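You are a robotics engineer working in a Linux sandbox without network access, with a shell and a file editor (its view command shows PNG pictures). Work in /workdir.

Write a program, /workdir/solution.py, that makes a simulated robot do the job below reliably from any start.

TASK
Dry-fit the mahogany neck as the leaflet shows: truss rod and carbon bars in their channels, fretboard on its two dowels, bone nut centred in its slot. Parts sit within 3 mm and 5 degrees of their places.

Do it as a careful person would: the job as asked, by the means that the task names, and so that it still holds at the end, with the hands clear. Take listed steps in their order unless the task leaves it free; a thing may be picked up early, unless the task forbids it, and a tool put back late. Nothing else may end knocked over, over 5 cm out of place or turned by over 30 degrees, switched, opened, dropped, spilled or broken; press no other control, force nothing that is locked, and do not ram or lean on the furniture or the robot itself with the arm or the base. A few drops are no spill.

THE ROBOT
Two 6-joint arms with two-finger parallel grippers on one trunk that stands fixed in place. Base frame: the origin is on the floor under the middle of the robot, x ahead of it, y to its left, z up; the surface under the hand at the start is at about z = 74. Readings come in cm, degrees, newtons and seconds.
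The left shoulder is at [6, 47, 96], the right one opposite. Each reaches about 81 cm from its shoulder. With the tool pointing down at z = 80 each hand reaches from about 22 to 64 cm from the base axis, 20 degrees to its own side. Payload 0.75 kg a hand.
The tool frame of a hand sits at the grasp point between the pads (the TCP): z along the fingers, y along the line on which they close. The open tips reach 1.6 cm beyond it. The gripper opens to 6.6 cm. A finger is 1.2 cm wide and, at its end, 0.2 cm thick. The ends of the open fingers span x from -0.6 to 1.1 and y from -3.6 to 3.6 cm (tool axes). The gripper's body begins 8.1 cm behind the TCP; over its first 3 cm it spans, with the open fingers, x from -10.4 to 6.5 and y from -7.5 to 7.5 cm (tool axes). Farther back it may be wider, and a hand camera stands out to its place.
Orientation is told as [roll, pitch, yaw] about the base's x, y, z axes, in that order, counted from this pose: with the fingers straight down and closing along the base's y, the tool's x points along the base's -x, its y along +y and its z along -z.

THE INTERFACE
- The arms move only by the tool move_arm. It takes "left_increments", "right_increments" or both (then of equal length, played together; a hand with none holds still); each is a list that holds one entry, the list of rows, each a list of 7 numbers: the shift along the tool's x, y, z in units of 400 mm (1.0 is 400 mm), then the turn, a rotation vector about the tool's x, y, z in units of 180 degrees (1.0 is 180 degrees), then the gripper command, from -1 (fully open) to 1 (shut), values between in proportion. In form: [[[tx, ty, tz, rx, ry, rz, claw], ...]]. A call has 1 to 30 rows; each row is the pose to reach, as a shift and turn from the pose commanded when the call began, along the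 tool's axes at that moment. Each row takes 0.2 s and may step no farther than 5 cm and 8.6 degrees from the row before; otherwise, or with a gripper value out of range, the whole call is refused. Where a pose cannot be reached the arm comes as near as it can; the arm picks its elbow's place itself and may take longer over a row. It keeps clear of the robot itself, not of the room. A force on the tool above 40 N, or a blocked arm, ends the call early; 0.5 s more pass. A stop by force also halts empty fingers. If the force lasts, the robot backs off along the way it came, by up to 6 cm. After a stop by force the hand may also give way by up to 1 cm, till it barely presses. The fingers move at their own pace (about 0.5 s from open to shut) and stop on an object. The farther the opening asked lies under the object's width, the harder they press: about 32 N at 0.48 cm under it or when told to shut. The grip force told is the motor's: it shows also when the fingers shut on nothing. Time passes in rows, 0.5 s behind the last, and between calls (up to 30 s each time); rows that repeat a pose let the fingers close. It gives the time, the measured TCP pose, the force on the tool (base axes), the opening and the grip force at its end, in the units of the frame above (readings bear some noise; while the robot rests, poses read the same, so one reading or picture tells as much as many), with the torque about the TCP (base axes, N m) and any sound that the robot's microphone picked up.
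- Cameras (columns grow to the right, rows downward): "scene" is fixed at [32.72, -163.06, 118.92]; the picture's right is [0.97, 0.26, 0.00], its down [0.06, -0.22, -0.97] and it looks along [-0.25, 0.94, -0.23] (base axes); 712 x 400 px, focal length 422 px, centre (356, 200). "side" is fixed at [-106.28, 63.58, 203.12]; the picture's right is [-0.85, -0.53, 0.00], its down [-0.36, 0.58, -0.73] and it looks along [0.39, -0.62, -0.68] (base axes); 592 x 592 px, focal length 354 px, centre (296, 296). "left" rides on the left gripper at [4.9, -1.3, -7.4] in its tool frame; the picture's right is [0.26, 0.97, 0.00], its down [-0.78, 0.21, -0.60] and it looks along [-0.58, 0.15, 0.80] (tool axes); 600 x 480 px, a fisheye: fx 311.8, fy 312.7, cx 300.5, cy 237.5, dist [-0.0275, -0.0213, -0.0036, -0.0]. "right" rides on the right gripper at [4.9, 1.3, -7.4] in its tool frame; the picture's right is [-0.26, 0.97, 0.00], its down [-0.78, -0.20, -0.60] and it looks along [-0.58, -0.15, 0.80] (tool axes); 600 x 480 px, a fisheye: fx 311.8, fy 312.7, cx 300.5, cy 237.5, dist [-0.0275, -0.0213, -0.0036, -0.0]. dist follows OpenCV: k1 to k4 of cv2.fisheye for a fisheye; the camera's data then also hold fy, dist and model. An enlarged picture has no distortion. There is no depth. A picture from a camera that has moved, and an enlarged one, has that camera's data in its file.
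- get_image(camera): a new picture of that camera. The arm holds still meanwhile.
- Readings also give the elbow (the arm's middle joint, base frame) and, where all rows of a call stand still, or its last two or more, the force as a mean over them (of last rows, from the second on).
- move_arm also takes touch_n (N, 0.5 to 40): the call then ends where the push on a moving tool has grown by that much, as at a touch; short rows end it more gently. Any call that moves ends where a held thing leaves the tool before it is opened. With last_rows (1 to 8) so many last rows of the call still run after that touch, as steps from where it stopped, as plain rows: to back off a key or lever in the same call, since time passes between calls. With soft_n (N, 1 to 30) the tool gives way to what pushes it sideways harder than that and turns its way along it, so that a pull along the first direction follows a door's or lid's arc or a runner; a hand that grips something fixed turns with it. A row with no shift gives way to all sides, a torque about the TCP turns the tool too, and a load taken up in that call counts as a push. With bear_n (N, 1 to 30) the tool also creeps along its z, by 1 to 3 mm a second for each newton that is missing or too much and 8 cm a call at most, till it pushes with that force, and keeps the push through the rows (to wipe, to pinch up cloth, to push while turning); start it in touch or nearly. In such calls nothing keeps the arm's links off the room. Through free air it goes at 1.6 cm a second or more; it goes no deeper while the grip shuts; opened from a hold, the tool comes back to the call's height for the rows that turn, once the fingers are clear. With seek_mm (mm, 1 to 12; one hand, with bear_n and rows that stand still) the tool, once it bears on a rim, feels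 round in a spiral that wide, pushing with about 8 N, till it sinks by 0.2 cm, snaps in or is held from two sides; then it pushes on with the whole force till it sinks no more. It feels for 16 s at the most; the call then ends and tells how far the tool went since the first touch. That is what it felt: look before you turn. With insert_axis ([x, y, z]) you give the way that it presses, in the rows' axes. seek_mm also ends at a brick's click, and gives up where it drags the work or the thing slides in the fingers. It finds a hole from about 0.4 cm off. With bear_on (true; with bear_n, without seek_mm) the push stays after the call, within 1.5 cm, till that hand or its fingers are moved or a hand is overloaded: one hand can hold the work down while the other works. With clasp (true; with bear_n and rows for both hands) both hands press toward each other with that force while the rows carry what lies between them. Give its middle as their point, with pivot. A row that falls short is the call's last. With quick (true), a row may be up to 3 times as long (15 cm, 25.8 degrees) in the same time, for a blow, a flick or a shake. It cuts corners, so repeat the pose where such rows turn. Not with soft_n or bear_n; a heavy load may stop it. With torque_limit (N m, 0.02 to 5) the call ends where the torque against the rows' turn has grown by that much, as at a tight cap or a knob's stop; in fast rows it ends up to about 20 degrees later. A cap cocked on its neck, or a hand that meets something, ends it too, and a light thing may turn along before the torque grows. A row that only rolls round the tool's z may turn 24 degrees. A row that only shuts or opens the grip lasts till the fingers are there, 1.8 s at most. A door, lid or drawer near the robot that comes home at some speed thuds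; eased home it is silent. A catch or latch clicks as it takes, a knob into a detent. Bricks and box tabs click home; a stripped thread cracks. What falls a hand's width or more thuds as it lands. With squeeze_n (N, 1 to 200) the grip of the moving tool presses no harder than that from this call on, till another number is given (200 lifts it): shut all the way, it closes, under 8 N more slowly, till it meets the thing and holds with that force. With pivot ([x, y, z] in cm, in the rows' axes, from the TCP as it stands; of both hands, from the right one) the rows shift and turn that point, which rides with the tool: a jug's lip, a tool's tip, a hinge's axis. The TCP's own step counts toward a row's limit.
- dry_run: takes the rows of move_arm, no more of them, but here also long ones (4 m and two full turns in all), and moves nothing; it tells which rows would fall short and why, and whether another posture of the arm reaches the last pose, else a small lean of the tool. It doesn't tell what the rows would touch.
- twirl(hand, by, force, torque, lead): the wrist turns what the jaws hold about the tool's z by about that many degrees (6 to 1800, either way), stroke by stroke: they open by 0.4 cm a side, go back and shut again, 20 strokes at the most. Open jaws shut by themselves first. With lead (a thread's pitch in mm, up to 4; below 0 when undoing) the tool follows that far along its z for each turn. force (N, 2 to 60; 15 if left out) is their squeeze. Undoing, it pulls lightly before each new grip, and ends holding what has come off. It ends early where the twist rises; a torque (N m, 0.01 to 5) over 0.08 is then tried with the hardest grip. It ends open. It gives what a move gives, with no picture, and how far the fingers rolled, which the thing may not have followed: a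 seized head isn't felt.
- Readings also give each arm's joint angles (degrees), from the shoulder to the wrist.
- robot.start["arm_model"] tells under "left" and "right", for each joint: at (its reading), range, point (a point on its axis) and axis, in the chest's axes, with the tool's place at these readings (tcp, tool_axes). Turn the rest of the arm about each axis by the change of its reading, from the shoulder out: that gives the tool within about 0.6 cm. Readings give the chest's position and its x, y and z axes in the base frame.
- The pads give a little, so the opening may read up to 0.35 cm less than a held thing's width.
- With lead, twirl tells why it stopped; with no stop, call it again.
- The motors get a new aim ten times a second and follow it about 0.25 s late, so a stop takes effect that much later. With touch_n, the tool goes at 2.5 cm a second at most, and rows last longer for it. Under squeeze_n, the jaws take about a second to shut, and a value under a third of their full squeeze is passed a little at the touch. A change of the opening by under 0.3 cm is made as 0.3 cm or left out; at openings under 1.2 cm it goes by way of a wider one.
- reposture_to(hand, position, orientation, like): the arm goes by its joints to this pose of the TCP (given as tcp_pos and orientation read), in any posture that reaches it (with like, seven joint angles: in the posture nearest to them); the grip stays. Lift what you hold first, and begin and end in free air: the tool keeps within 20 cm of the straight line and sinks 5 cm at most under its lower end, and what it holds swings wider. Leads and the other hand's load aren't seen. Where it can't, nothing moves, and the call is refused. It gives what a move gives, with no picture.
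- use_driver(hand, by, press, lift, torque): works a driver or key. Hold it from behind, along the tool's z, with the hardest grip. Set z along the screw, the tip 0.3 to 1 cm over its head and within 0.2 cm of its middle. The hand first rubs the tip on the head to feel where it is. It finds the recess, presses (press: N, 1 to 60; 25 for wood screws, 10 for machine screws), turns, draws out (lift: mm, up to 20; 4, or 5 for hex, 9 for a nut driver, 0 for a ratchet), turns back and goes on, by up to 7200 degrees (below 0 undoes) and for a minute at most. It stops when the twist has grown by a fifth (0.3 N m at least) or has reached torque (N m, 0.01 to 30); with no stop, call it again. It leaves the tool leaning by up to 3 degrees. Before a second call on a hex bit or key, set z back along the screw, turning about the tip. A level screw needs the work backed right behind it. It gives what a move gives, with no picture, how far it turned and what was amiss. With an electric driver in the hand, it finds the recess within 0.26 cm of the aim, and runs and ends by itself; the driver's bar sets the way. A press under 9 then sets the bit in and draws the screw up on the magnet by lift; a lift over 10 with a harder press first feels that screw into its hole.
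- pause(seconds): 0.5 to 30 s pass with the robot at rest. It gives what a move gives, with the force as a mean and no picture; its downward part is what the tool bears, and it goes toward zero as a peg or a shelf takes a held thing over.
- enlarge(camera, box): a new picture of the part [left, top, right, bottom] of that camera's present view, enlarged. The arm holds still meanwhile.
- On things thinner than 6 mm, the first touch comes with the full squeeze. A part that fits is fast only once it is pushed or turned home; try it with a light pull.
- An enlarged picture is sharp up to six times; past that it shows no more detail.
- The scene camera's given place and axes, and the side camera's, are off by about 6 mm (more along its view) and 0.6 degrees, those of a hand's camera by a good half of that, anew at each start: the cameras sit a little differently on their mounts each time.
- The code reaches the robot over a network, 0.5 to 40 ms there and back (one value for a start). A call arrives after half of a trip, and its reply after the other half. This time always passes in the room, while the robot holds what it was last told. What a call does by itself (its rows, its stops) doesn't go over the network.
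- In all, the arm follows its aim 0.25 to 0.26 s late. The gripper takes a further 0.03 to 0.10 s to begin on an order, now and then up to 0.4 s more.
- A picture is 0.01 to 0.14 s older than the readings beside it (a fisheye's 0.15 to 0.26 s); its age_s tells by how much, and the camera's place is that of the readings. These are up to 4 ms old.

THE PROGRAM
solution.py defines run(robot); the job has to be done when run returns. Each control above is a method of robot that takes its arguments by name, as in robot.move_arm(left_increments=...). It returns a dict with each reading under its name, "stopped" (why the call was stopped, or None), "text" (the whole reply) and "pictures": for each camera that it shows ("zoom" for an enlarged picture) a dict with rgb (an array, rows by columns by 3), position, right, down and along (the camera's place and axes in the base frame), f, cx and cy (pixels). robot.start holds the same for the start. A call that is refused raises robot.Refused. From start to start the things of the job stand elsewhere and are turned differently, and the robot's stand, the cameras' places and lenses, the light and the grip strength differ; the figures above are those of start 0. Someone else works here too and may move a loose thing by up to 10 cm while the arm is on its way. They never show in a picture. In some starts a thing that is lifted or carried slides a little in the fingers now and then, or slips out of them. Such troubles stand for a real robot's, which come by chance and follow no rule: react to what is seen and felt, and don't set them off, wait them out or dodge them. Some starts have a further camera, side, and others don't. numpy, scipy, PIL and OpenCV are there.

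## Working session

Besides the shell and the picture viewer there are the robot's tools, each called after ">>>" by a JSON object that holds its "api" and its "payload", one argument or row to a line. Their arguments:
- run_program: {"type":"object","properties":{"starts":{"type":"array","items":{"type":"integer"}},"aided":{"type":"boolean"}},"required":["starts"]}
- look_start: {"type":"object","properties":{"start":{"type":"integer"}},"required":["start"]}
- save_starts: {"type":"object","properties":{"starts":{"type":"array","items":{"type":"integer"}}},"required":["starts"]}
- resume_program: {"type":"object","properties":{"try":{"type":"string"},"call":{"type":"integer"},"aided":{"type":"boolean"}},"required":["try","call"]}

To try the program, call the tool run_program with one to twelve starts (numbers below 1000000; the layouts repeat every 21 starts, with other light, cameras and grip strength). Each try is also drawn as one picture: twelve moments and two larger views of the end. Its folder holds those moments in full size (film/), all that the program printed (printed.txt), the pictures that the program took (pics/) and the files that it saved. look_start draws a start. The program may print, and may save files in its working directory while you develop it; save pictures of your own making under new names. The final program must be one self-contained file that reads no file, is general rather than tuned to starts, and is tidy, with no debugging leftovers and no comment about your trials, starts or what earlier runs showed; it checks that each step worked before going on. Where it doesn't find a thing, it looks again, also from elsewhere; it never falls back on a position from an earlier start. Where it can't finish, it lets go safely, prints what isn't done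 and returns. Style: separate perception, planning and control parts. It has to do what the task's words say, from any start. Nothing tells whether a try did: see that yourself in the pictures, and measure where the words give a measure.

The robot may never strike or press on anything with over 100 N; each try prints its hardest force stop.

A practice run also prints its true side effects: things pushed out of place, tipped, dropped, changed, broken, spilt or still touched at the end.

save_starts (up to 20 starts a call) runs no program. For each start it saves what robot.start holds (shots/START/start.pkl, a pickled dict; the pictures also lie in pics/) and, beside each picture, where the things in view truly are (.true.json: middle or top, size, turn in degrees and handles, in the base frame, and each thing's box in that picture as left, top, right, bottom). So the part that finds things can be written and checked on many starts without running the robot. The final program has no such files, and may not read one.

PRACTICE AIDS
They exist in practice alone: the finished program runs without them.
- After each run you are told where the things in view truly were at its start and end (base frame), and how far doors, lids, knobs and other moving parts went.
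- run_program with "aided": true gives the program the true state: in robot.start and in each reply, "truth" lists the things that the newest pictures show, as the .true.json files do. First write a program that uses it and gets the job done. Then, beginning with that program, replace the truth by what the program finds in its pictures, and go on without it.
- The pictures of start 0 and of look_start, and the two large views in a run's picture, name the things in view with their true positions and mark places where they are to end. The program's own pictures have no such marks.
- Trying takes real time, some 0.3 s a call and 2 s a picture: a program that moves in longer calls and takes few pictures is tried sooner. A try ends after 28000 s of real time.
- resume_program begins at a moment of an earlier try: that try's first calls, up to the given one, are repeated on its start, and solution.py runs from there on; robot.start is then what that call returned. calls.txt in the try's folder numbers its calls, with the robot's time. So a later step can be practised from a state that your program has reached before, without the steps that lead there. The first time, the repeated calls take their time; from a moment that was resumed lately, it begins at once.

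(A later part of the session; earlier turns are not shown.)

>>> {"api": "run_program", "payload": {
  "starts": [0,3,10,1,2,5,16,17,50,51,55,61],
  "aided": true
}}

```text
start 0: the program ran to its end; ended at 728 s after 473 calls; force stops 0; side effects: none; picture: runs/036_start0/film.png
truly, at the start (base frame, cm): blue truss rod middle [42.0, -28.9, 75.8], turned -89.0 degrees; carbon bar middle [33.6, -29.0, 75.7], turned -89.0 degrees; carbon bar middle [37.8, -28.9, 75.7], turned -89.0 degrees; dotted fretboard middle [63.4, -23.4, 75.7], turned -89.0 degrees; black dowel middle [33.5, -0.2, 74.9], turned -146.0 degrees; black dowel middle [32.4, 2.4, 74.9], turned 121.0 degrees; bone top nut middle [46.0, 16.7, 74.6], turned 89.0 degrees; dowel block middle [39.5, 9.0, 75.0], turned -90.0 degrees; rod rest middle [37.8, -28.9, 74.8], turned -89.0 degrees; mahogany neck middle [53.0, -15.4, 76.0], turned -90.0 degrees; gold speed knob middle [43.5, -57.3, 76.5], turned 90.0 degrees; gold speed knob middle [37.7, -57.3, 76.5], turned 90.0 degrees; thumbwheel post middle [49.3, -57.5, 76.5], turned 90.0 degrees; tailpiece stud middle [54.5, -57.5, 76.3], turned 90.0 degrees; cream switch tip middle [43.5, -62.5, 77.0], turned 90.0 degrees; gold speed knob middle [37.7, -62.5, 76.5], turned 90.0 degrees
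truly, at the end (base frame, cm): blue truss rod middle [42.0, -28.9, 75.8], turned -89.0 degrees; carbon bar middle [33.6, -29.0, 75.7], turned -89.0 degrees; carbon bar middle [37.8, -28.9, 75.7], turned -89.0 degrees; dotted fretboard middle [63.3, -23.4, 75.7], turned -89.0 degrees; black dowel middle [33.5, -0.2, 74.9], turned -146.0 degrees; black dowel middle [32.4, 2.4, 74.9], turned 121.0 degrees; bone top nut middle [46.0, 16.7, 74.6], turned 89.0 degrees; brown pickup box right lid wing middle [38.3, 40.7, 74.1], turned to 0.0 degrees (shut 90.0, open 0.0); brown pickup box right back ear middle [37.2, 51.4, 74.1], turned to 0.0 degrees (shut 90.0, open 0.0); rod rest middle [37.8, -28.9, 74.8], turned -89.0 degrees; gold speed knob middle [37.7, -57.3, 76.5], turned 90.0 degrees; gold speed knob middle [43.5, -57.3, 76.5], turned 90.0 degrees; brown pickup box lid middle [49.5, 41.0, 74.1], turned to 0.0 degrees (shut 90.0, open 0.0); gold speed knob middle [37.7, -62.5, 76.5], turned 90.0 degrees; brown pickup box right side middle [37.2, 62.2, 74.1], turned to 0.0 degrees (shut 90.0, open 0.0); brown pickup box lid flap middle [49.5, 31.2, 74.1], turned to 0.0 degrees (shut 90.0, open 0.0)
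truly, parts that move: brown pickup box right lid wing turns from 90 (shut) to 0 (open) degrees: 0 at the start, 0 to 0 on the way, 0 at the end; brown pickup box right back ear turns from 90 (shut) to 0 (open) degrees: 0 at the start, 0 to 0 on the way, 0 at the end; brown pickup box lid turns from 90 (shut) to 0 (open) degrees: 0 at the start, 0 to 0 on the way, 0 at the end; brown pickup box right side turns from 90 (shut) to 0 (open) degrees: 0 at the start, 0 to 0 on the way, 0 at the end; brown pickup box lid flap turns from 90 (shut) to 0 (open) degrees: 0 at the start, 0 to 0 on the way, 0 at the end; brown pickup box back wall turns from 90 (shut) to 0 (open) degrees: -0 at the start, -0 to -0 on the way, -0 at the end; brown pickup box left lid wing turns from 90 (shut) to 0 (open) degrees: 0 at the start, 0 to 0 on the way, 0 at the end; brown pickup box left back ear turns from 90 (shut) to 0 (open) degrees: 0 at the start, 0 to 0 on the way, 0 at the end

start 3: the program ran to its end; ended at 1249 s after 804 calls; force stops 3, the hardest at 40 N; side effects: none; picture: runs/036_start3/film.png
truly, at the start (base frame, cm): blue truss rod middle [37.6, -26.8, 75.8], turned -83.0 degrees; carbon bar middle [29.3, -27.8, 75.7], turned -83.0 degrees; carbon bar middle [33.5, -27.3, 75.7], turned -83.0 degrees; dotted fretboard middle [60.4, -31.2, 75.7], turned -87.0 degrees; black dowel middle [53.9, -1.7, 74.9], turned -90.0 degrees; black dowel middle [41.4, 2.2, 74.9], turned 89.0 degrees; bone top nut middle [29.3, 12.9, 74.6], turned 49.0 degrees; dowel block middle [34.5, 4.0, 75.0], turned -90.0 degrees; rod rest middle [33.5, -27.3, 74.8], turned -83.0 degrees; mahogany neck middle [48.0, -20.4, 76.0], turned -90.0 degrees; brown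 pickup box lid flap middle [44.5, 26.2, 74.1], turned to 0.0 degrees (shut 90.0, open 0.0); fretboard rest middle [60.4, -31.2, 74.7], turned -87.0 degrees; gold speed knob middle [38.5, -62.3, 76.5], turned 90.0 degrees; gold speed knob middle [32.7, -62.3, 76.5], turned 90.0 degrees; thumbwheel post middle [44.3, -62.5, 76.5], turned 90.0 degrees; brown pickup box right lid wing middle [33.3, 35.7, 74.1], turned to 0.0 degrees (shut 90.0, open 0.0)
truly, at the end (base frame, cm): blue truss rod middle [37.6, -26.8, 75.8], turned -83.0 degrees; carbon bar middle [29.3, -27.8, 75.7], turned -83.0 degrees; carbon bar middle [33.5, -27.3, 75.7], turned -83.0 degrees; dotted fretboard middle [62.2, -31.1, 75.7], turned -90.0 degrees; black dowel middle [53.9, -1.7, 74.9], turned -90.0 degrees; black dowel middle [41.4, 2.2, 74.9], turned 89.0 degrees; bone top nut middle [29.3, 12.9, 74.6], turned 49.0 degrees; brown pickup box right back ear middle [32.2, 46.4, 74.1], turned to 0.0 degrees (shut 90.0, open 0.0); brown pickup box right lid wing middle [33.3, 35.7, 74.1], turned to 0.0 degrees (shut 90.0, open 0.0); rod rest middle [33.5, -27.3, 74.8], turned -83.0 degrees; brown pickup box right side middle [32.2, 57.2, 74.1], turned to 0.0 degrees (shut 90.0, open 0.0); brown pickup box lid middle [44.5, 36.0, 74.1], turned to 0.0 degrees (shut 90.0, open 0.0); brown pickup box back wall middle [44.5, 46.3, 74.1], turned to -0.0 degrees (shut 90.0, open 0.0); gold speed knob middle [32.7, -62.3, 76.5], turned 90.0 degrees; gold speed knob middle [38.5, -62.3, 76.5], turned 90.0 degrees; brown pickup box lid flap middle [44.5, 26.2, 74.1], turned to 0.0 degrees (shut 90.0, open 0.0)
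truly, parts that move: brown pickup box lid flap turns from 90 (shut) to 0 (open) degrees: 0 at the start, 0 to 0 on the way, 0 at the end; brown pickup box right lid wing turns from 90 (shut) to 0 (open) degrees: 0 at the start, 0 to 0 on the way, 0 at the end; brown pickup box right back ear turns from 90 (shut) to 0 (open) degrees: 0 at the start, 0 to 0 on the way, 0 at the end; brown pickup box right side turns from 90 (shut) to 0 (open) degrees: 0 at the start, 0 to 0 on the way, 0 at the end; brown pickup box lid turns from 90 (shut) to 0 (open) degrees: 0 at the start, 0 to 0 on the way, 0 at the end; brown pickup box back wall turns from 90 (shut) to 0 (open) degrees: -0 at the start, -0 to -0 on the way, -0 at the end; brown pickup box left lid wing turns from 90 (shut) to 0 (open) degrees: 0 at the start, 0 to 0 on the way, 0 at the end; brown pickup box left back ear turns from 90 (shut) to 0 (open) degrees: 0 at the start, 0 to 0 on the way, 0 at the end

start 10: the program ran to its end; ended at 742 s after 461 calls; force stops 1, the hardest at 40 N; side effects: none; picture: runs/036_start10/film.png
truly, at the start (base frame, cm): blue truss rod middle [37.0, -22.4, 75.8], turned -94.0 degrees; carbon bar middle [28.6, -21.8, 75.7], turned -94.0 degrees; carbon bar middle [32.8, -22.1, 75.7], turned -94.0 degrees; dotted fretboard middle [60.1, -20.1, 75.7], turned -91.0 degrees; black dowel middle [36.0, 16.4, 74.9], turned 151.0 degrees; black dowel middle [41.8, -7.9, 74.9], turned -42.0 degrees; bone top nut middle [28.6, 5.3, 74.6], turned 103.0 degrees; dowel block middle [34.5, 9.0, 75.0], turned -90.0 degrees; rod rest middle [32.8, -22.1, 74.8], turned -94.0 degrees; mahogany neck middle [48.0, -15.4, 76.0], turned -90.0 degrees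; brown pickup box lid flap middle [44.5, 31.2, 74.1], turned to 0.0 degrees (shut 90.0, open 0.0); brown pickup box right lid wing middle [33.2, 40.7, 74.1], turned to 0.0 degrees (shut 90.0, open 0.0); fretboard rest middle [60.1, -20.1, 74.7], turned -91.0 degrees; brown pickup box lid middle [44.5, 41.1, 74.1], turned to 0.0 degrees (shut 90.0, open 0.0)
truly, at the end (base frame, cm): blue truss rod middle [37.0, -22.4, 75.8], turned -94.0 degrees; carbon bar middle [28.6, -21.8, 75.7], turned -94.0 degrees; carbon bar middle [32.8, -22.1, 75.7], turned -94.0 degrees; dotted fretboard middle [59.6, -19.8, 75.7], turned -92.0 degrees; black dowel middle [36.0, 16.4, 74.9], turned 151.0 degrees; black dowel middle [41.8, -7.9, 74.9], turned -42.0 degrees; bone top nut middle [28.6, 5.3, 74.6], turned 103.0 degrees; brown pickup box right lid wing middle [33.2, 40.7, 74.1], turned to 0.0 degrees (shut 90.0, open 0.0); brown pickup box right back ear middle [32.2, 51.4, 74.1], turned to 0.0 degrees (shut 90.0, open 0.0); gold speed knob middle [32.7, -57.3, 76.5], turned 90.0 degrees; gold speed knob middle [38.5, -57.3, 76.5], turned 90.0 degrees; brown pickup box lid middle [44.5, 41.1, 74.1], turned to 0.0 degrees (shut 90.0, open 0.0); rod rest middle [32.8, -22.1, 74.8], turned -94.0 degrees; brown pickup box lid flap middle [44.5, 31.2, 74.1], turned to 0.0 degrees (shut 90.0, open 0.0); gold speed knob middle [32.7, -62.5, 76.5], turned 90.0 degrees; brown pickup box back wall middle [44.5, 51.4, 74.1], turned to -0.0 degrees (shut 90.0, open 0.0)
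truly, parts that move: brown pickup box lid flap turns from 90 (shut) to 0 (open) degrees: 0 at the start, 0 to 0 on the way, 0 at the end; brown pickup box right lid wing turns from 90 (shut) to 0 (open) degrees: 0 at the start, 0 to 0 on the way, 0 at the end; brown pickup box lid turns from 90 (shut) to 0 (open) degrees: 0 at the start, 0 to 0 on the way, 0 at the end; brown pickup box right back ear turns from 90 (shut) to 0 (open) degrees: 0 at the start, 0 to 0 on the way, 0 at the end; brown pickup box back wall turns from 90 (shut) to 0 (open) degrees: -0 at the start, -0 to -0 on the way, -0 at the end; brown pickup box right side turns from 90 (shut) to 0 (open) degrees: 0 at the start, 0 to 0 on the way, 0 at the end; brown pickup box left lid wing turns from 90 (shut) to 0 (open) degrees: 0 at the start, 0 to 0 on the way, 0 at the end

start 1: the program ran to its end; ended at 288 s after 194 calls; force stops 0; side effects: none; picture: runs/036_start1/film.png
truly, at the start (base frame, cm): blue truss rod middle [44.2, -4.9, 75.8], turned -94.0 degrees; carbon bar middle [35.9, -4.2, 75.7], turned -94.0 degrees; carbon bar middle [40.1, -4.5, 75.7], turned -94.0 degrees; dotted fretboard middle [64.9, 6.5, 75.7], turned -92.0 degrees; black dowel middle [31.3, 26.9, 74.9], turned 118.0 degrees; black dowel middle [29.8, 5.8, 74.9], turned -135.0 degrees; bone top nut middle [60.1, 15.7, 74.6], turned -104.0 degrees; rod rest middle [40.1, -4.5, 74.8], turned -94.0 degrees; dowel block middle [39.5, 29.0, 75.0], turned -90.0 degrees; mahogany neck middle [53.0, 4.6, 76.0], turned -90.0 degrees; gold speed knob middle [37.7, -37.3, 76.5], turned 90.0 degrees; gold speed knob middle [43.5, -37.3, 76.5], turned 90.0 degrees
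truly, at the end (base frame, cm): blue truss rod middle [44.2, -4.9, 75.8], turned -94.0 degrees; carbon bar middle [35.9, -4.2, 75.7], turned -94.0 degrees; carbon bar middle [40.1, -4.5, 75.7], turned -94.0 degrees; dotted fretboard middle [63.6, 6.6, 75.7], turned -87.0 degrees; black dowel middle [29.8, 5.8, 74.9], turned -135.0 degrees; bone top nut middle [60.1, 15.7, 74.6], turned -104.0 degrees; gold speed knob middle [37.7, -42.5, 76.5], turned 90.0 degrees; gold speed knob middle [37.7, -37.3, 76.5], turned 90.0 degrees; gold speed knob middle [37.7, -47.7, 76.5], turned 90.0 degrees; cream switch tip middle [43.5, -42.5, 77.0], turned 90.0 degrees; gold speed knob middle [43.5, -37.3, 76.5], turned 90.0 degrees; knurled switch nut middle [43.5, -47.7, 76.7], turned 90.0 degrees; dowel block middle [39.5, 29.0, 75.0], turned -90.0 degrees; thumbwheel post middle [49.3, -42.5, 76.5], turned 90.0 degrees; thumbwheel post middle [49.3, -37.5, 76.5], turned 90.0 degrees; cream switch ring middle [49.3, -47.7, 76.6], turned -90.0 degrees
truly, parts that move: brown pickup box right lid wing turns from 90 (shut) to 0 (open) degrees: 0 at the start, 0 to 0 on the way, 0 at the end; brown pickup box lid flap turns from 90 (shut) to 0 (open) degrees: 0 at the start, 0 to 0 on the way, 0 at the end; brown pickup box lid turns from 90 (shut) to 0 (open) degrees: 0 at the start, 0 to 0 on the way, 0 at the end; brown pickup box right back ear turns from 90 (shut) to 0 (open) degrees: 0 at the start, 0 to 0 on the way, 0 at the end; brown pickup box left lid wing turns from 90 (shut) to 0 (open) degrees: 0 at the start, 0 to 0 on the way, 0 at the end

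start 2: the program ran to its end; ended at 322 s after 224 calls; force stops 0; side effects: none; picture: runs/036_start2/film.png
truly, at the start (base frame, cm): blue truss rod middle [47.9, -20.5, 75.8], turned -83.0 degrees; carbon bar middle [39.5, -21.5, 75.7], turned -83.0 degrees; carbon bar middle [43.7, -21.0, 75.7], turned -83.0 degrees; dotted fretboard middle [67.8, -23.9, 75.7], turned -90.0 degrees; black dowel middle [49.8, 11.0, 74.9], turned 37.0 degrees; black dowel middle [45.9, 6.0, 74.9], turned 60.0 degrees; bone top nut middle [41.6, -19.4, 74.6], turned 109.0 degrees; dowel block middle [41.4, 11.6, 75.0], turned -97.0 degrees; rod rest middle [43.7, -21.0, 74.8], turned -83.0 degrees; mahogany neck middle [58.0, -15.4, 76.0], turned -90.0 degrees
truly, at the end (base frame, cm): blue truss rod middle [47.9, -20.5, 75.8], turned -83.0 degrees; carbon bar middle [39.5, -21.5, 75.7], turned -83.0 degrees; carbon bar middle [43.7, -21.0, 75.7], turned -83.0 degrees; dotted fretboard middle [66.6, -23.9, 75.7], turned -94.0 degrees; black dowel middle [49.8, 11.0, 74.9], turned 37.0 degrees; black dowel middle [45.9, 6.0, 74.9], turned 60.0 degrees; bone top nut middle [41.6, -19.4, 74.6], turned 109.0 degrees; brown pickup box right lid wing middle [43.2, 40.7, 74.1], turned to 0.0 degrees (shut 90.0, open 0.0); gold speed knob middle [42.7, -57.3, 76.5], turned 90.0 degrees; rod rest middle [43.7, -21.0, 74.8], turned -83.0 degrees; gold speed knob middle [42.7, -62.5, 76.5], turned 90.0 degrees; gold speed knob middle [48.5, -57.3, 76.5], turned 90.0 degrees; brown pickup box right side middle [42.2, 62.2, 74.1], turned to 0.0 degrees (shut 90.0, open 0.0); brown pickup box lid middle [54.5, 41.1, 74.1], turned to 0.0 degrees (shut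 90.0, open 0.0); cream switch tip middle [48.5, -62.5, 77.0], turned 90.0 degrees; brown pickup box lid flap middle [54.5, 31.2, 74.1], turned to 0.0 degrees (shut 90.0, open 0.0)
truly, parts that move: brown pickup box right lid wing turns from 90 (shut) to 0 (open) degrees: 0 at the start, 0 to 0 on the way, 0 at the end; brown pickup box right back ear turns from 90 (shut) to 0 (open) degrees: 0 at the start, 0 to 0 on the way, 0 at the end; brown pickup box right side turns from 90 (shut) to 0 (open) degrees: 0 at the start, 0 to 0 on the way, 0 at the end; brown pickup box lid turns from 90 (shut) to 0 (open) degrees: 0 at the start, 0 to 0 on the way, 0 at the end; brown pickup box lid flap turns from 90 (shut) to 0 (open) degrees: 0 at the start, 0 to 0 on the way, 0 at the end; brown pickup box back wall turns from 90 (shut) to 0 (open) degrees: -0 at the start, -0 to -0 on the way, -0 at the end; brown pickup box left lid wing turns from 90 (shut) to 0 (open) degrees: 0 at the start, 0 to 0 on the way, 0 at the end

start 5: the program ran to its end; ended at 378 s after 253 calls; force stops 0; side effects: none; picture: runs/036_start5/film.png
truly, at the start (base frame, cm): blue truss rod middle [49.9, -21.6, 75.8], turned -93.0 degrees; carbon bar middle [41.5, -21.2, 75.7], turned -93.0 degrees; carbon bar middle [45.7, -21.4, 75.7], turned -93.0 degrees; dotted fretboard middle [69.5, -21.9, 75.7], turned -90.0 degrees; black dowel middle [37.0, 18.0, 74.9], turned 50.0 degrees; black dowel middle [52.6, 5.7, 74.9], turned 41.0 degrees; bone top nut middle [47.7, -10.7, 75.5], turned -96.0 degrees; dowel block middle [44.5, 9.0, 75.0], turned -90.0 degrees; rod rest middle [45.7, -21.4, 74.8], turned -93.0 degrees; mahogany neck middle [58.0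, -15.4, 76.0], turned -90.0 degrees; brown pickup box lid flap middle [54.5, 31.2, 74.1], turned to 0.0 degrees (shut 90.0, open 0.0)
truly, at the end (base frame, cm): blue truss rod middle [49.9, -21.6, 75.8], turned -93.0 degrees; carbon bar middle [41.5, -21.2, 75.7], turned -93.0 degrees; carbon bar middle [45.7, -21.4, 75.7], turned -93.0 degrees; dotted fretboard middle [67.8, -21.7, 75.7], turned -96.0 degrees; bone top nut middle [47.7, -10.7, 75.5], turned -96.0 degrees; brown pickup box right lid wing middle [43.2, 40.7, 74.1], turned to 0.0 degrees (shut 90.0, open 0.0); brown pickup box right back ear middle [42.2, 51.4, 74.1], turned to 0.0 degrees (shut 90.0, open 0.0); gold speed knob middle [42.7, -57.3, 76.5], turned 90.0 degrees; gold speed knob middle [42.7, -62.5, 76.5], turned 90.0 degrees; gold speed knob middle [48.5, -57.3, 76.5], turned 90.0 degrees; rod rest middle [45.7, -21.4, 74.8], turned -93.0 degrees; brown pickup box right side middle [42.2, 62.2, 74.1], turned to 0.0 degrees (shut 90.0, open 0.0); brown pickup box lid middle [54.5, 41.1, 74.1], turned to 0.0 degrees (shut 90.0, open 0.0); brown pickup box lid flap middle [54.5, 31.2, 74.1], turned to 0.0 degrees (shut 90.0, open 0.0); gold speed knob middle [42.7, -67.7, 76.5], turned 90.0 degrees; brown pickup box back wall middle [54.5, 51.4, 74.1], turned to -0.0 degrees (shut 90.0, open 0.0)
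truly, parts that move: brown pickup box lid flap turns from 90 (shut) to 0 (open) degrees: 0 at the start, 0 to 0 on the way, 0 at the end; brown pickup box right lid wing turns from 90 (shut) to 0 (open) degrees: 0 at the start, 0 to 0 on the way, 0 at the end; brown pickup box right back ear turns from 90 (shut) to 0 (open) degrees: 0 at the start, 0 to 0 on the way, 0 at the end; brown pickup box right side turns from 90 (shut) to 0 (open) degrees: 0 at the start, 0 to 0 on the way, 0 at the end; brown pickup box lid turns from 90 (shut) to 0 (open) degrees: 0 at the start, 0 to 0 on the way, 0 at the end; brown pickup box back wall turns from 90 (shut) to 0 (open) degrees: -0 at the start, -0 to -0 on the way, -0 at the end; brown pickup box left lid wing turns from 90 (shut) to 0 (open) degrees: 0 at the start, 0 to 0 on the way, 0 at the end; brown pickup box left back ear turns from 90 (shut) to 0 (open) degrees: 0 at the start, 0 to 0 on the way, 0 at the end

start 16: the program ran to its end; ended at 368 s after 225 calls; force stops 0; side effects: none; picture: runs/036_start16/film.png
truly, at the start (base frame, cm): blue truss rod middle [47.9, -32.7, 75.8], turned -90.0 degrees; carbon bar middle [39.5, -32.7, 75.7], turned -90.0 degrees; carbon bar middle [43.7, -32.7, 75.7], turned -90.0 degrees; dotted fretboard middle [68.1, -19.3, 75.7], turned -89.0 degrees; black dowel middle [35.7, -1.9, 74.9], turned 45.0 degrees; black dowel middle [35.9, 1.2, 74.9], turned -71.0 degrees; bone top nut middle [49.9, 3.9, 74.6], turned 99.0 degrees; dowel block middle [44.5, 4.0, 75.0], turned -90.0 degrees; rod rest middle [43.7, -32.7, 74.8], turned -90.0 degrees; brown pickup box lid flap middle [54.5, 26.2, 74.1], turned to 0.0 degrees (shut 90.0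, open 0.0); mahogany neck middle [58.0, -20.4, 76.0], turned -90.0 degrees; brown pickup box right lid wing middle [43.2, 35.7, 74.1], turned to 0.0 degrees (shut 90.0, open 0.0); fretboard rest middle [68.1, -19.3, 74.7], turned -89.0 degrees
truly, at the end (base frame, cm): blue truss rod middle [47.9, -32.7, 75.8], turned -90.0 degrees; carbon bar middle [39.5, -32.7, 75.7], turned -90.0 degrees; carbon bar middle [43.7, -32.7, 75.7], turned -90.0 degrees; dotted fretboard middle [66.4, -19.1, 75.7], turned -96.0 degrees; black dowel middle [35.7, -1.9, 74.9], turned 45.0 degrees; black dowel middle [35.9, 1.2, 74.9], turned -71.0 degrees; bone top nut middle [49.9, 3.9, 74.6], turned 99.0 degrees; brown pickup box right back ear middle [42.2, 46.4, 74.1], turned to 0.0 degrees (shut 90.0, open 0.0); brown pickup box right lid wing middle [43.2, 35.7, 74.1], turned to 0.0 degrees (shut 90.0, open 0.0); rod rest middle [43.7, -32.7, 74.8], turned -90.0 degrees; brown pickup box right side middle [42.2, 57.2, 74.1], turned to 0.0 degrees (shut 90.0, open 0.0); gold speed knob middle [42.7, -62.3, 76.5], turned 90.0 degrees; brown pickup box lid middle [54.5, 36.1, 74.1], turned to 0.0 degrees (shut 90.0, open 0.0); brown pickup box back wall middle [54.5, 46.4, 74.1], turned to -0.0 degrees (shut 90.0, open 0.0); gold speed knob middle [48.5, -62.3, 76.5], turned 90.0 degrees; gold speed knob middle [42.7, -67.5, 76.5], turned 90.0 degrees
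truly, parts that move: brown pickup box lid flap turns from 90 (shut) to 0 (open) degrees: 0 at the start, 0 to 0 on the way, 0 at the end; brown pickup box right lid wing turns from 90 (shut) to 0 (open) degrees: 0 at the start, 0 to 0 on the way, 0 at the end; brown pickup box right back ear turns from 90 (shut) to 0 (open) degrees: 0 at the start, 0 to 0 on the way, 0 at the end; brown pickup box right side turns from 90 (shut) to 0 (open) degrees: 0 at the start, 0 to 0 on the way, 0 at the end; brown pickup box lid turns from 90 (shut) to 0 (open) degrees: 0 at the start, 0 to 0 on the way, 0 at the end; brown pickup box back wall turns from 90 (shut) to 0 (open) degrees: -0 at the start, -0 to -0 on the way, -0 at the end; brown pickup box right front ear turns from 90 (shut) to 0 (open) degrees: -0 at the start, -0 to -0 on the way, -0 at the end; brown pickup box left lid wing turns from 90 (shut) to 0 (open) degrees: 0 at the start, 0 to 0 on the way, 0 at the end

start 17: the program ran to its end; ended at 114 s after 107 calls; force stops 0; side effects: none; picture: runs/036_start17/film.png
truly, at the start (base frame, cm): blue truss rod middle [47.9, -23.6, 75.8], turned -92.0 degrees; carbon bar middle [39.5, -23.3, 75.7], turned -92.0 degrees; carbon bar middle [43.7, -23.4, 75.7], turned -92.0 degrees; dotted fretboard middle [68.7, -18.6, 75.7], turned -87.0 degrees; black dowel middle [48.8, 19.0, 74.9], turned 64.0 degrees; bone top nut middle [38.1, -0.6, 74.6], turned -157.0 degrees; dowel block middle [44.5, 9.0, 75.0], turned -90.0 degrees; rod rest middle [43.7, -23.4, 74.8], turned -92.0 degrees; mahogany neck middle [58.0, -15.4, 76.0], turned -90.0 degrees; brown pickup box lid flap middle [54.5, 31.2, 74.1], turned to 0.0 degrees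 (shut 90.0, open 0.0); gold speed knob middle [42.7, -57.3, 76.5], turned 90.0 degrees; fretboard rest middle [68.7, -18.6, 74.7], turned -87.0 degrees
truly, at the end (base frame, cm): blue truss rod middle [47.9, -23.6, 75.8], turned -92.0 degrees; carbon bar middle [39.5, -23.3, 75.7], turned -92.0 degrees; carbon bar middle [43.7, -23.4, 75.7], turned -92.0 degrees; dotted fretboard middle [68.7, -18.6, 75.7], turned -87.0 degrees; black dowel middle [51.0, -8.7, 74.9], turned 125.0 degrees; bone top nut middle [38.1, -0.6, 74.6], turned -157.0 degrees; dowel block middle [44.5, 9.0, 75.0], turned -90.0 degrees; mahogany neck middle [58.0, -15.4, 76.0], turned -90.0 degrees; brown pickup box lid flap middle [54.5, 31.2, 74.1], turned to 0.0 degrees (shut 90.0, open 0.0); fretboard rest middle [68.7, -18.6, 74.7], turned -87.0 degrees; gold speed knob middle [42.7, -57.3, 76.5], turned 90.0 degrees; rod rest middle [43.7, -23.4, 74.8], turned -92.0 degrees; neck leaflet middle [86.5, -14.1, 87.3], turned -84.0 degrees; gold speed knob middle [42.7, -62.5, 76.5], turned 90.0 degrees; gold speed knob middle [48.5, -57.3, 76.5], turned 90.0 degrees; brown pickup box lid middle [54.5, 41.1, 74.1], turned to 0.0 degrees (shut 90.0, open 0.0)
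truly, parts that move: brown pickup box lid flap turns from 90 (shut) to 0 (open) degrees: 0 at the start, 0 to 0 on the way, 0 at the end; brown pickup box right lid wing turns from 90 (shut) to 0 (open) degrees: 0 at the start, 0 to 0 on the way, 0 at the end; brown pickup box right back ear turns from 90 (shut) to 0 (open) degrees: 0 at the start, 0 to 0 on the way, 0 at the end; brown pickup box right side turns from 90 (shut) to 0 (open) degrees: 0 at the start, 0 to 0 on the way, 0 at the end; brown pickup box lid turns from 90 (shut) to 0 (open) degrees: 0 at the start, 0 to 0 on the way, 0 at the end; brown pickup box back wall turns from 90 (shut) to 0 (open) degrees: -0 at the start, -0 to -0 on the way, -0 at the end; brown pickup box left lid wing turns from 90 (shut) to 0 (open) degrees: 0 at the start, 0 to 0 on the way, 0 at the end; brown pickup box left back ear turns from 90 (shut) to 0 (open) degrees: 0 at the start, 0 to 0 on the way, 0 at the end

start 50: the program ran to its end; ended at 1379 s after 895 calls; force stops 0; side effects: none; picture: runs/036_start50/film.png
truly, at the start (base frame, cm): blue truss rod middle [41.3, -20.0, 75.8], turned -89.0 degrees; carbon bar middle [32.9, -20.1, 75.7], turned -89.0 degrees; carbon bar middle [37.1, -20.0, 75.7], turned -89.0 degrees; dotted fretboard middle [66.0, -16.6, 75.7], turned -92.0 degrees; black dowel middle [44.8, 1.2, 74.9], turned -15.0 degrees; bone top nut middle [31.6, 16.6, 74.6], turned -66.0 degrees; rod rest middle [37.1, -20.0, 74.8], turned -89.0 degrees; mahogany neck middle [53.0, -15.4, 76.0], turned -90.0 degrees; dowel block middle [37.0, 11.2, 75.0], turned -101.0 degrees; fretboard rest middle [66.0, -16.6, 74.7], turned -92.0 degrees; gold speed knob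 middle [37.7, -57.3, 76.5], turned 90.0 degrees; gold speed knob middle [43.5, -57.3, 76.5], turned 90.0 degrees; thumbwheel post middle [49.3, -57.5, 76.5], turned 90.0 degrees
truly, at the end (base frame, cm): blue truss rod middle [53.0, -26.0, 76.6], turned -90.0 degrees; carbon bar middle [54.2, -24.2, 76.7], turned -90.0 degrees; carbon bar middle [51.9, -24.2, 76.7], turned -90.0 degrees; dotted fretboard middle [53.1, -24.2, 77.4], turned -90.0 degrees; black dowel middle [54.3, -2.4, 76.8], turned 45.0 degrees; bone top nut middle [53.2, -0.3, 77.4], turned 180.0 degrees; brown pickup box right lid wing middle [38.3, 40.7, 74.1], turned to 0.0 degrees (shut 90.0, open 0.0); brown pickup box right back ear middle [37.2, 51.4, 74.1], turned to 0.0 degrees (shut 90.0, open 0.0); gold speed knob middle [37.7, -57.3, 76.5], turned 90.0 degrees; rod rest middle [37.1, -20.0, 74.8], turned -89.0 degrees; gold speed knob middle [43.5, -57.3, 76.5], turned 90.0 degrees; gold speed knob middle [37.7, -62.5, 76.5], turned 90.0 degrees; brown pickup box lid middle [49.5, 41.0, 74.1], turned to 0.0 degrees (shut 90.0, open 0.0); brown pickup box right side middle [37.2, 62.2, 74.1], turned to 0.0 degrees (shut 90.0, open 0.0); brown pickup box lid flap middle [49.5, 31.2, 74.1], turned to 0.0 degrees (shut 90.0, open 0.0); cream switch tip middle [43.5, -62.5, 77.0], turned 90.0 degrees
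truly, parts that move: brown pickup box right lid wing turns from 90 (shut) to 0 (open) degrees: 0 at the start, 0 to 0 on the way, 0 at the end; brown pickup box right back ear turns from 90 (shut) to 0 (open) degrees: 0 at the start, 0 to 0 on the way, 0 at the end; brown pickup box lid turns from 90 (shut) to 0 (open) degrees: 0 at the start, 0 to 0 on the way, 0 at the end; brown pickup box right side turns from 90 (shut) to 0 (open) degrees: 0 at the start, 0 to 0 on the way, 0 at the end; brown pickup box lid flap turns from 90 (shut) to 0 (open) degrees: 0 at the start, 0 to 0 on the way, 0 at the end; brown pickup box back wall turns from 90 (shut) to 0 (open) degrees: -0 at the start, -0 to -0 on the way, -0 at the end; brown pickup box left lid wing turns from 90 (shut) to 0 (open) degrees: 0 at the start, 0 to 0 on the way, 0 at the end; brown pickup box left back ear turns from 90 (shut) to 0 (open) degrees: 0 at the start, 0 to 0 on the way, 0 at the end

start 51: the program ran to its end; ended at 1499 s after 958 calls; force stops 0; side effects: none; picture: runs/036_start51/film.png
truly, at the start (base frame, cm): blue truss rod middle [42.5, -25.0, 75.8], turned -85.0 degrees; carbon bar middle [34.1, -25.7, 75.7], turned -85.0 degrees; carbon bar middle [38.3, -25.3, 75.7], turned -85.0 degrees; dotted fretboard middle [65.4, -15.7, 75.7], turned -91.0 degrees; black dowel middle [32.5, 14.5, 74.9], turned 121.0 degrees; black dowel middle [33.5, 10.6, 74.9], turned 47.0 degrees; bone top nut middle [37.1, -5.4, 74.6], turned -81.0 degrees; dowel block middle [39.5, 9.0, 75.0], turned -90.0 degrees; rod rest middle [38.3, -25.3, 74.8], turned -85.0 degrees; mahogany neck middle [53.0, -15.4, 76.0], turned -90.0 degrees; gold speed knob middle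 [37.7, -57.3, 76.5], turned 90.0 degrees
truly, at the end (base frame, cm): blue truss rod middle [53.0, -26.0, 76.6], turned -90.0 degrees; carbon bar middle [51.8, -24.1, 76.7], turned -90.0 degrees; carbon bar middle [54.2, -24.1, 76.7], turned -90.0 degrees; dotted fretboard middle [52.9, -24.2, 77.4], turned -90.0 degrees; black dowel middle [54.2, -2.4, 76.8], turned 45.0 degrees; bone top nut middle [53.0, -0.2, 77.4], turned 180.0 degrees; brown pickup box right lid wing middle [38.3, 40.7, 74.1], turned to 0.0 degrees (shut 90.0, open 0.0); brown pickup box right back ear middle [37.2, 51.4, 74.1], turned to 0.0 degrees (shut 90.0, open 0.0); rod rest middle [38.2, -25.3, 74.8], turned -85.0 degrees; gold speed knob middle [37.7, -57.3, 76.5], turned 90.0 degrees; gold speed knob middle [43.5, -57.3, 76.5], turned 90.0 degrees; gold speed knob middle [37.7, -62.5, 76.5], turned 90.0 degrees; brown pickup box lid middle [49.5, 41.0, 74.1], turned to 0.0 degrees (shut 90.0, open 0.0); brown pickup box right side middle [37.2, 62.2, 74.1], turned to 0.0 degrees (shut 90.0, open 0.0); brown pickup box lid flap middle [49.5, 31.2, 74.1], turned to 0.0 degrees (shut 90.0, open 0.0); brown pickup box back wall middle [49.5, 51.3, 74.1], turned to -0.0 degrees (shut 90.0, open 0.0)
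truly, parts that move: brown pickup box right lid wing turns from 90 (shut) to 0 (open) degrees: 0 at the start, 0 to 0 on the way, 0 at the end; brown pickup box right back ear turns from 90 (shut) to 0 (open) degrees: 0 at the start, 0 to 0 on the way, 0 at the end; brown pickup box lid turns from 90 (shut) to 0 (open) degrees: 0 at the start, 0 to 0 on the way, 0 at the end; brown pickup box right side turns from 90 (shut) to 0 (open) degrees: 0 at the start, 0 to 0 on the way, 0 at the end; brown pickup box lid flap turns from 90 (shut) to 0 (open) degrees: 0 at the start, 0 to 0 on the way, 0 at the end; brown pickup box back wall turns from 90 (shut) to 0 (open) degrees: -0 at the start, -0 to -0 on the way, -0 at the end; brown pickup box left lid wing turns from 90 (shut) to 0 (open) degrees: 0 at the start, 0 to 0 on the way, 0 at the end; brown pickup box left back ear turns from 90 (shut) to 0 (open) degrees: 0 at the start, 0 to 0 on the way, 0 at the end

start 55: the program ran to its end; ended at 1384 s after 902 calls; force stops 0; side effects: none; picture: runs/036_start55/film.png
truly, at the start (base frame, cm): blue truss rod middle [33.5, -13.0, 75.8], turned -90.0 degrees; carbon bar middle [25.1, -13.0, 75.7], turned -90.0 degrees; carbon bar middle [29.3, -13.0, 75.7], turned -90.0 degrees; dotted fretboard middle [54.7, -10.6, 75.7], turned -90.0 degrees; black dowel middle [34.4, 10.6, 74.9], turned -83.0 degrees; black dowel middle [36.1, -6.3, 74.9], turned 132.0 degrees; bone top nut middle [50.1, -4.8, 74.6], turned 116.0 degrees; dowel block middle [29.5, 19.0, 75.0], turned -90.0 degrees; mahogany neck middle [43.0, -5.4, 76.0], turned -90.0 degrees; rod rest middle [29.3, -13.0, 74.8], turned -90.0 degrees; fretboard rest middle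 [54.7, -10.6, 74.7], turned -90.0 degrees; thumbwheel post middle [39.3, -47.5, 76.5], turned 90.0 degrees; gold speed knob middle [33.5, -47.3, 76.5], turned 90.0 degrees; tailpiece stud middle [44.5, -47.5, 76.3], turned 90.0 degrees; gold speed knob middle [27.7, -47.3, 76.5], turned 90.0 degrees; cream switch tip middle [33.5, -52.5, 77.0], turned 90.0 degrees
truly, at the end (base frame, cm): blue truss rod middle [43.0, -15.8, 76.6], turned -90.0 degrees; carbon bar middle [41.8, -14.0, 76.7], turned -90.0 degrees; carbon bar middle [44.1, -13.9, 76.7], turned -90.0 degrees; dotted fretboard middle [43.0, -14.0, 77.4], turned -90.0 degrees; black dowel middle [44.3, 7.8, 76.9], turned 169.0 degrees; bone top nut middle [43.1, 9.9, 77.4], turned 180.0 degrees; gold speed knob middle [27.7, -47.3, 76.5], turned 90.0 degrees; gold speed knob middle [33.5, -47.3, 76.5], turned 90.0 degrees; gold speed knob middle [27.7, -52.5, 76.5], turned 90.0 degrees; cream switch tip middle [33.5, -52.5, 77.0], turned 90.0 degrees; brown pickup box right lid wing middle [28.3, 50.7, 74.1], turned to 0.0 degrees (shut 90.0, open 0.0); thumbwheel post middle [39.3, -47.5, 76.5], turned 90.0 degrees; brown pickup box lid flap middle [39.5, 41.2, 74.1], turned to 0.0 degrees (shut 90.0, open 0.0); gold speed knob middle [27.7, -57.7, 76.5], turned 90.0 degrees; thumbwheel post middle [39.3, -52.5, 76.5], turned 90.0 degrees; knurled switch nut middle [33.5, -57.7, 76.7], turned 90.0 degrees
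truly, parts that move: brown pickup box right lid wing turns from 90 (shut) to 0 (open) degrees: 0 at the start, 0 to 0 on the way, 0 at the end; brown pickup box lid flap turns from 90 (shut) to 0 (open) degrees: 0 at the start, 0 to 0 on the way, 0 at the end; brown pickup box lid turns from 90 (shut) to 0 (open) degrees: 0 at the start, 0 to 0 on the way, 0 at the end; brown pickup box right back ear turns from 90 (shut) to 0 (open) degrees: 0 at the start, 0 to 0 on the way, 0 at the end; brown pickup box back wall turns from 90 (shut) to 0 (open) degrees: -0 at the start, -0 to -0 on the way, -0 at the end; brown pickup box left lid wing turns from 90 (shut) to 0 (open) degrees: 0 at the start, 0 to 0 on the way, 0 at the end

start 61: the program ran to its end; ended at 1364 s after 884 calls; force stops 0; side effects: none; picture: runs/036_start61/film.png
truly, at the start (base frame, cm): blue truss rod middle [43.8, -25.7, 75.8], turned -85.0 degrees; carbon bar middle [35.4, -26.4, 75.7], turned -85.0 degrees; carbon bar middle [39.6, -26.1, 75.7], turned -85.0 degrees; dotted fretboard middle [64.9, -17.2, 75.7], turned -94.0 degrees; black dowel middle [45.1, -15.4, 74.9], turned -140.0 degrees; black dowel middle [31.0, -9.4, 74.9], turned 7.0 degrees; bone top nut middle [35.2, 8.5, 74.6], turned 16.0 degrees; dowel block middle [41.9, 8.5, 75.0], turned -104.0 degrees; mahogany neck middle [53.0, -10.4, 76.0], turned -90.0 degrees; rod rest middle [39.6, -26.1, 74.8], turned -85.0 degrees; gold speed knob middle [37.7, -52.3, 76.5], turned 90.0 degrees; brown pickup box lid flap middle [49.5, 36.2, 74.1], turned to 0.0 degrees (shut 90.0, open 0.0); fretboard rest middle [64.9, -17.2, 74.7], turned -94.0 degrees; gold speed knob middle [43.5, -52.3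, 76.5], turned 90.0 degrees; gold speed knob middle [37.7, -57.5, 76.5], turned 90.0 degrees
truly, at the end (base frame, cm): blue truss rod middle [53.0, -20.8, 76.6], turned -90.0 degrees; carbon bar middle [51.9, -18.9, 76.7], turned -90.0 degrees; carbon bar middle [54.2, -18.9, 76.7], turned -90.0 degrees; dotted fretboard middle [53.0, -18.9, 77.4], turned -90.0 degrees; black dowel middle [54.2, 2.8, 76.8], turned 166.0 degrees; bone top nut middle [53.0, 4.9, 77.4], turned 0.0 degrees; brown pickup box right lid wing middle [38.3, 45.7, 74.1], turned to 0.0 degrees (shut 90.0, open 0.0); gold speed knob middle [37.7, -52.3, 76.5], turned 90.0 degrees; gold speed knob middle [37.7, -57.5, 76.5], turned 90.0 degrees; rod rest middle [39.6, -26.1, 74.8], turned -85.0 degrees; gold speed knob middle [43.5, -52.3, 76.5], turned 90.0 degrees; brown pickup box right back ear middle [37.2, 56.4, 74.1], turned to 0.0 degrees (shut 90.0, open 0.0); cream switch tip middle [43.5, -57.5, 77.0], turned 90.0 degrees; gold speed knob middle [37.7, -62.7, 76.5], turned 90.0 degrees; brown pickup box lid flap middle [49.5, 36.2, 74.1], turned to 0.0 degrees (shut 90.0, open 0.0); brown pickup box lid middle [49.5, 46.0, 74.1], turned to 0.0 degrees (shut 90.0, open 0.0)
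truly, parts that move: brown pickup box lid flap turns from 90 (shut) to 0 (open) degrees: 0 at the start, 0 to 0 on the way, 0 at the end; brown pickup box right lid wing turns from 90 (shut) to 0 (open) degrees: 0 at the start, 0 to 0 on the way, 0 at the end; brown pickup box right back ear turns from 90 (shut) to 0 (open) degrees: 0 at the start, 0 to 0 on the way, 0 at the end; brown pickup box lid turns from 90 (shut) to 0 (open) degrees: 0 at the start, 0 to 0 on the way, 0 at the end; brown pickup box back wall turns from 90 (shut) to 0 (open) degrees: -0 at the start, -0 to -0 on the way, -0 at the end; brown pickup box right side turns from 90 (shut) to 0 (open) degrees: 0 at the start, 0 to 0 on the way, 0 at the end; brown pickup box left lid wing turns from 90 (shut) to 0 (open) degrees: 0 at the start, 0 to 0 on the way, 0 at the end
```

```bash
cd /workdir; for s in 0 3 10 1 2 5 16 17; do echo == $s; grep -E "TRUE|TEST|plan|Setback|HALT" runs/036_start$s/out.txt | sed -E "s/^\[[^]]*\] //; s/'//g; s/board: //; s/ rest:/R/" | cut -c1-170; done
```

```text
== 0
TEST 7 30 0.5 0 200 room 0.81
TRUE lifted {[10 -8.1 3.5] y1 t0, R [10.3 -8 0.7] y1 t0} w4.97 32N
TRUE carried {[9.8 -8.2 5.2] y2 t1, R [10.3 -8 0.7] y1 t0} w4.97 31N
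TEST 11 30 0.5 0 200 room 0.41
TRUE lifted {[9.7 -8.2 3.7] y1 t0, R [10.3 -8 0.7] y1 t0} w4.97 32N
TRUE carried {[9.6 -8.3 5.6] y1 t1, R [10.3 -8 0.7] y1 t0} w4.97 31N
TEST 15 30 0.55 0 200 room -0.05
TRUE lifted {[9.7 -8.1 3.6] y0 t0, R [10.3 -8 0.7] y1 t0} w4.90 32N
TRUE carried {[9.6 -8.3 5.4] y0 t1, R [10.3 -8 0.7] y1 t0} w4.90 32N
TEST 18 30 0.35 0 200 room -0.16
Setback there is no room to grip the fretboard
TRUE lost {[10.3 -8 1.7] y1 t0, R [10.3 -8 0.7] y1 t0} w6.19 0N
== 3
TEST 11 30 0.5 0 10 room 0.39
TRUE lifted {[12 -10.9 3.8] y4 t0, R [12.4 -10.8 0.7] y3 t0} w4.99 9N
TRUE carried {[11.9 -11 5.8] y4 t1, R [12.4 -10.8 0.7] y3 t0} w4.99 8N
TEST 15 30 0.55 0 10 room -0.05
HALT right row 8 (right hand): the force on the tool passed its limit at 40 N (the readings are [-2.5, -1.2, 3.5] [] tip [12.28 -10.2 1.24]
Setback the right arm stopped: stopped in row 8 (right hand): the force on the tool passed its limit at 40 N (the readings are from after the stop); the commanded pose is
TRUE lost {[12.3 -10.6 1.7] y3 t0, R [12.4 -10.8 0.7] y3 t0} w6.59 0N
TEST 18 30 0.35 0 10 room -0.17
Setback there is no room to grip the fretboard
TRUE lost {[12.3 -10.6 1.7] y3 t0, R [12.4 -10.8 0.7] y3 t0} w6.59 0N
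TEST 11 45 0.9 0 200 room -0.03
HALT right row 8 (right hand): the force on the tool passed its limit at 40 N (the readings are [0.8, 1.6, 4.4] [] tip [12.58 -10.22 1.96]
Setback the right arm stopped: stopped in row 8 (right hand): the force on the tool passed its limit at 40 N (the readings are from after the stop); the commanded pose is
TRUE lost {[13.2 -10.6 1.7] y2 t0, R [12.5 -10.8 0.7] y3 t0} w6.59 0N
TEST 14 45 0.65 0 200 room -0.07
HALT right row 8 (right hand): the force on the tool passed its limit at 40 N (the readings are [1.4, 0.4, 2.1] [] tip [13.35 -10.25 1.97]
Setback the right arm stopped: stopped in row 8 (right hand): the force on the tool passed its limit at 40 N (the readings are from after the stop); the commanded pose is
TRUE lost {[14.2 -10.7 1.7] y0 t0, R [12.5 -10.8 0.7] y3 t0} w6.59 0N
== 10
TEST 3 30 1.3 6 200 room 0.40
TRUE lifted {[11.6 -4.8 3.7] y-2 t0, R [12.1 -4.7 0.7] y-1 t0} w5.16 32N
TRUE carried {[11.1 -4.7 5.3] y-2 t2, R [12.1 -4.7 0.7] y-1 t0} w5.16 33N
TEST 3 30 1.3 10 200 room 0.43
TRUE lifted {[11.6 -4.6 3.7] y-2 t0, R [12.1 -4.7 0.7] y-1 t0} w5.28 32N
TRUE carried {[11.3 -4.6 5.3] y-1 t2, R [12.1 -4.7 0.7] y-1 t0} w5.28 32N
TEST 7 40 1.2 10 200 room 0.09
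TRUE lifted {[11.7 -4.6 3.1] y-3 t5, R [12.1 -4.7 0.7] y-1 t0} w5.28 32N
TRUE carried {[11.2 -4.7 4.4] y-2 t8, R [12.1 -4.7 0.7] y-1 t0} w5.28 32N
TEST 11 20 0.85 10 200 room 0.01
HALT right row 1 (right hand): the force on the tool passed its limit at 40 N (the readings are [1.9, 1.0, 1.5] [] tip [11.66 -13.71 0.82]
TRUE lifted {[11.1 -4.6 4] y-2 t1, R [12.1 -4.7 0.7] y-2 t0} w5.21 33N
TRUE carried {[10.8 -4.6 5.9] y-2 t2, R [12.1 -4.7 0.7] y-2 t0} w5.21 32N
TEST 0 0 1.5 16 200 room 0.12
TRUE lifted {[11.4 -4.2 3.7] y-2 t0, R [12 -4.7 0.7] y-2 t0} w5.40 33N
TRUE carried {[11.2 -4.4 5.4] y-2 t1, R [12 -4.7 0.7] y-2 t0} w5.40 32N
== 1
plan fretboard NONE
TRUE raked {[11.2 1.8 1.7] y1 t0, R [11.9 1.9 0.7] y-2 t0} w6.61 0N
plan fretboard NONE
TRUE raked {[10.6 2 1.7] y3 t0, R [11.9 1.9 0.7] y-2 t0} w6.61 0N
plan fretboard NONE
plan fretboard NONE
== 2
plan fretboard NONE
TRUE raked {[8.7 -8.4 1.7] y-4 t0, R [9.8 -8.5 0.7] y0 t0} w6.60 0N
plan fretboard right cost 3.7 tip [-0.02 -2.56 -0.17] z [0.08 0.5 -0.86] y [-1 0 -0.09] q [10 68 37 30 67 -87] [11 47 76 36 52 -101] to (0.00 -8.54 3.40) y-0.0
TRUE lifted {[8.4 -8.6 3.6] y-4 t0, R [9.8 -8.5 0.7] y0 t0} w5.06 33N
TRUE carried {[8.3 -8.9 5.1] y-3 t1, R [9.8 -8.5 0.7] y0 t0} w5.06 33N
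== 5
plan fretboard NONE
TRUE raked {[10.1 -6.4 1.7] y-5 t0, R [11.4 -6.5 0.7] y0 t0} w6.59 0N
plan fretboard NONE
TRUE raked {[9.8 -6.4 1.7] y-6 t0, R [11.4 -6.5 0.7] y0 t0} w6.59 0N
plan fretboard NONE
plan fretboard right cost 4.6 tip [-0.05 -2.56 -0.45] z [0.17 0.5 -0.85] y [0.98 0 0.19] q [12 67 39 31 59 88] [14 26 108 47 39 62] to (-10.00 -8.00 8.00) y-0.0
TRUE lifted {[9.4 -6.6 3.8] y-6 t0, R [11.4 -6.5 0.7] y0 t0} w5.07 25N
TRUE carried {[9.4 -6.6 6.3] y-6 t1, R [11.4 -6.5 0.7] y0 t0} w5.07 25N
== 16
plan fretboard NONE
TRUE raked {[8.4 1.2 1.7] y-6 t0, R [10.1 1.1 0.7] y1 t0} w6.60 0N
plan fretboard right cost 4.1 tip [-0.03 -2.6 -0.12] z [0.07 0.62 -0.79] y [1 0 0.09] q [12 68 40 39 62 89] [3 48 79 46 57 62] to (0.00 -8.54 3.40) y-0.0
TRUE lifted {[7.9 1.1 3.6] y-6 t1, R [10.1 1.1 0.7] y1 t0} w5.08 33N
TRUE carried {[7.1 1 5.3] y-4 t3, R [10.1 1.1 0.7] y1 t0} w5.06 33N
== 17
```

```bash
cd /workdir; tail -12 runs/036_start17/out.txt | cut -c1-200; cat runs/036_start17/printed.txt | tail -5 | cut -c1-200; for s in 50 51 55 61; do echo == $s; grep -E "Setb|HALT|END|seated|Not fit" runs/036_start$s/out.txt | cut -c1-420; done
```

```text
    F=Fitter(robot);F.take_stock();b=[p for p in F.parts if p.kind is BOARD_KIND][0];goal=BOARD_KIND.goals[0]
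                    ~~~~~~~~~~~~^^
  File "solution.py", line 1817, in take_stock
    part.place = self.identify(kind, chart, views, earlier[part])
                 ~~~~~~~~~~~~~^^^^^^^^^^^^^^^^^^^^^^^^^^^^^^^^^^^
  File "solution.py", line 1838, in identify
    fit = fit_shape(near_views(views, kind.shape, guess), kind.shape, guess, kind.doubt, narrowing(0.4))
  File "solution.py", line 790, in fit_shape
    matches = Matches(*(np.concatenate(column) for column in zip(*(vars(group).values() for group in groups))))
TypeError: Matches.__init__() missing 6 required positional arguments: 'points', 'eyes', 'normals', 'pixel', 'found', and 'crosswise'

[ 30 c107 442s] END
== 50
All parts are seated.
[251 c895 1539s] END
== 51
All parts are seated.
[274 c958 1714s] END
== 55
All parts are seated.
[260 c902 1621s] END
== 61
All parts are seated.
[261 c884 1556s] END
```

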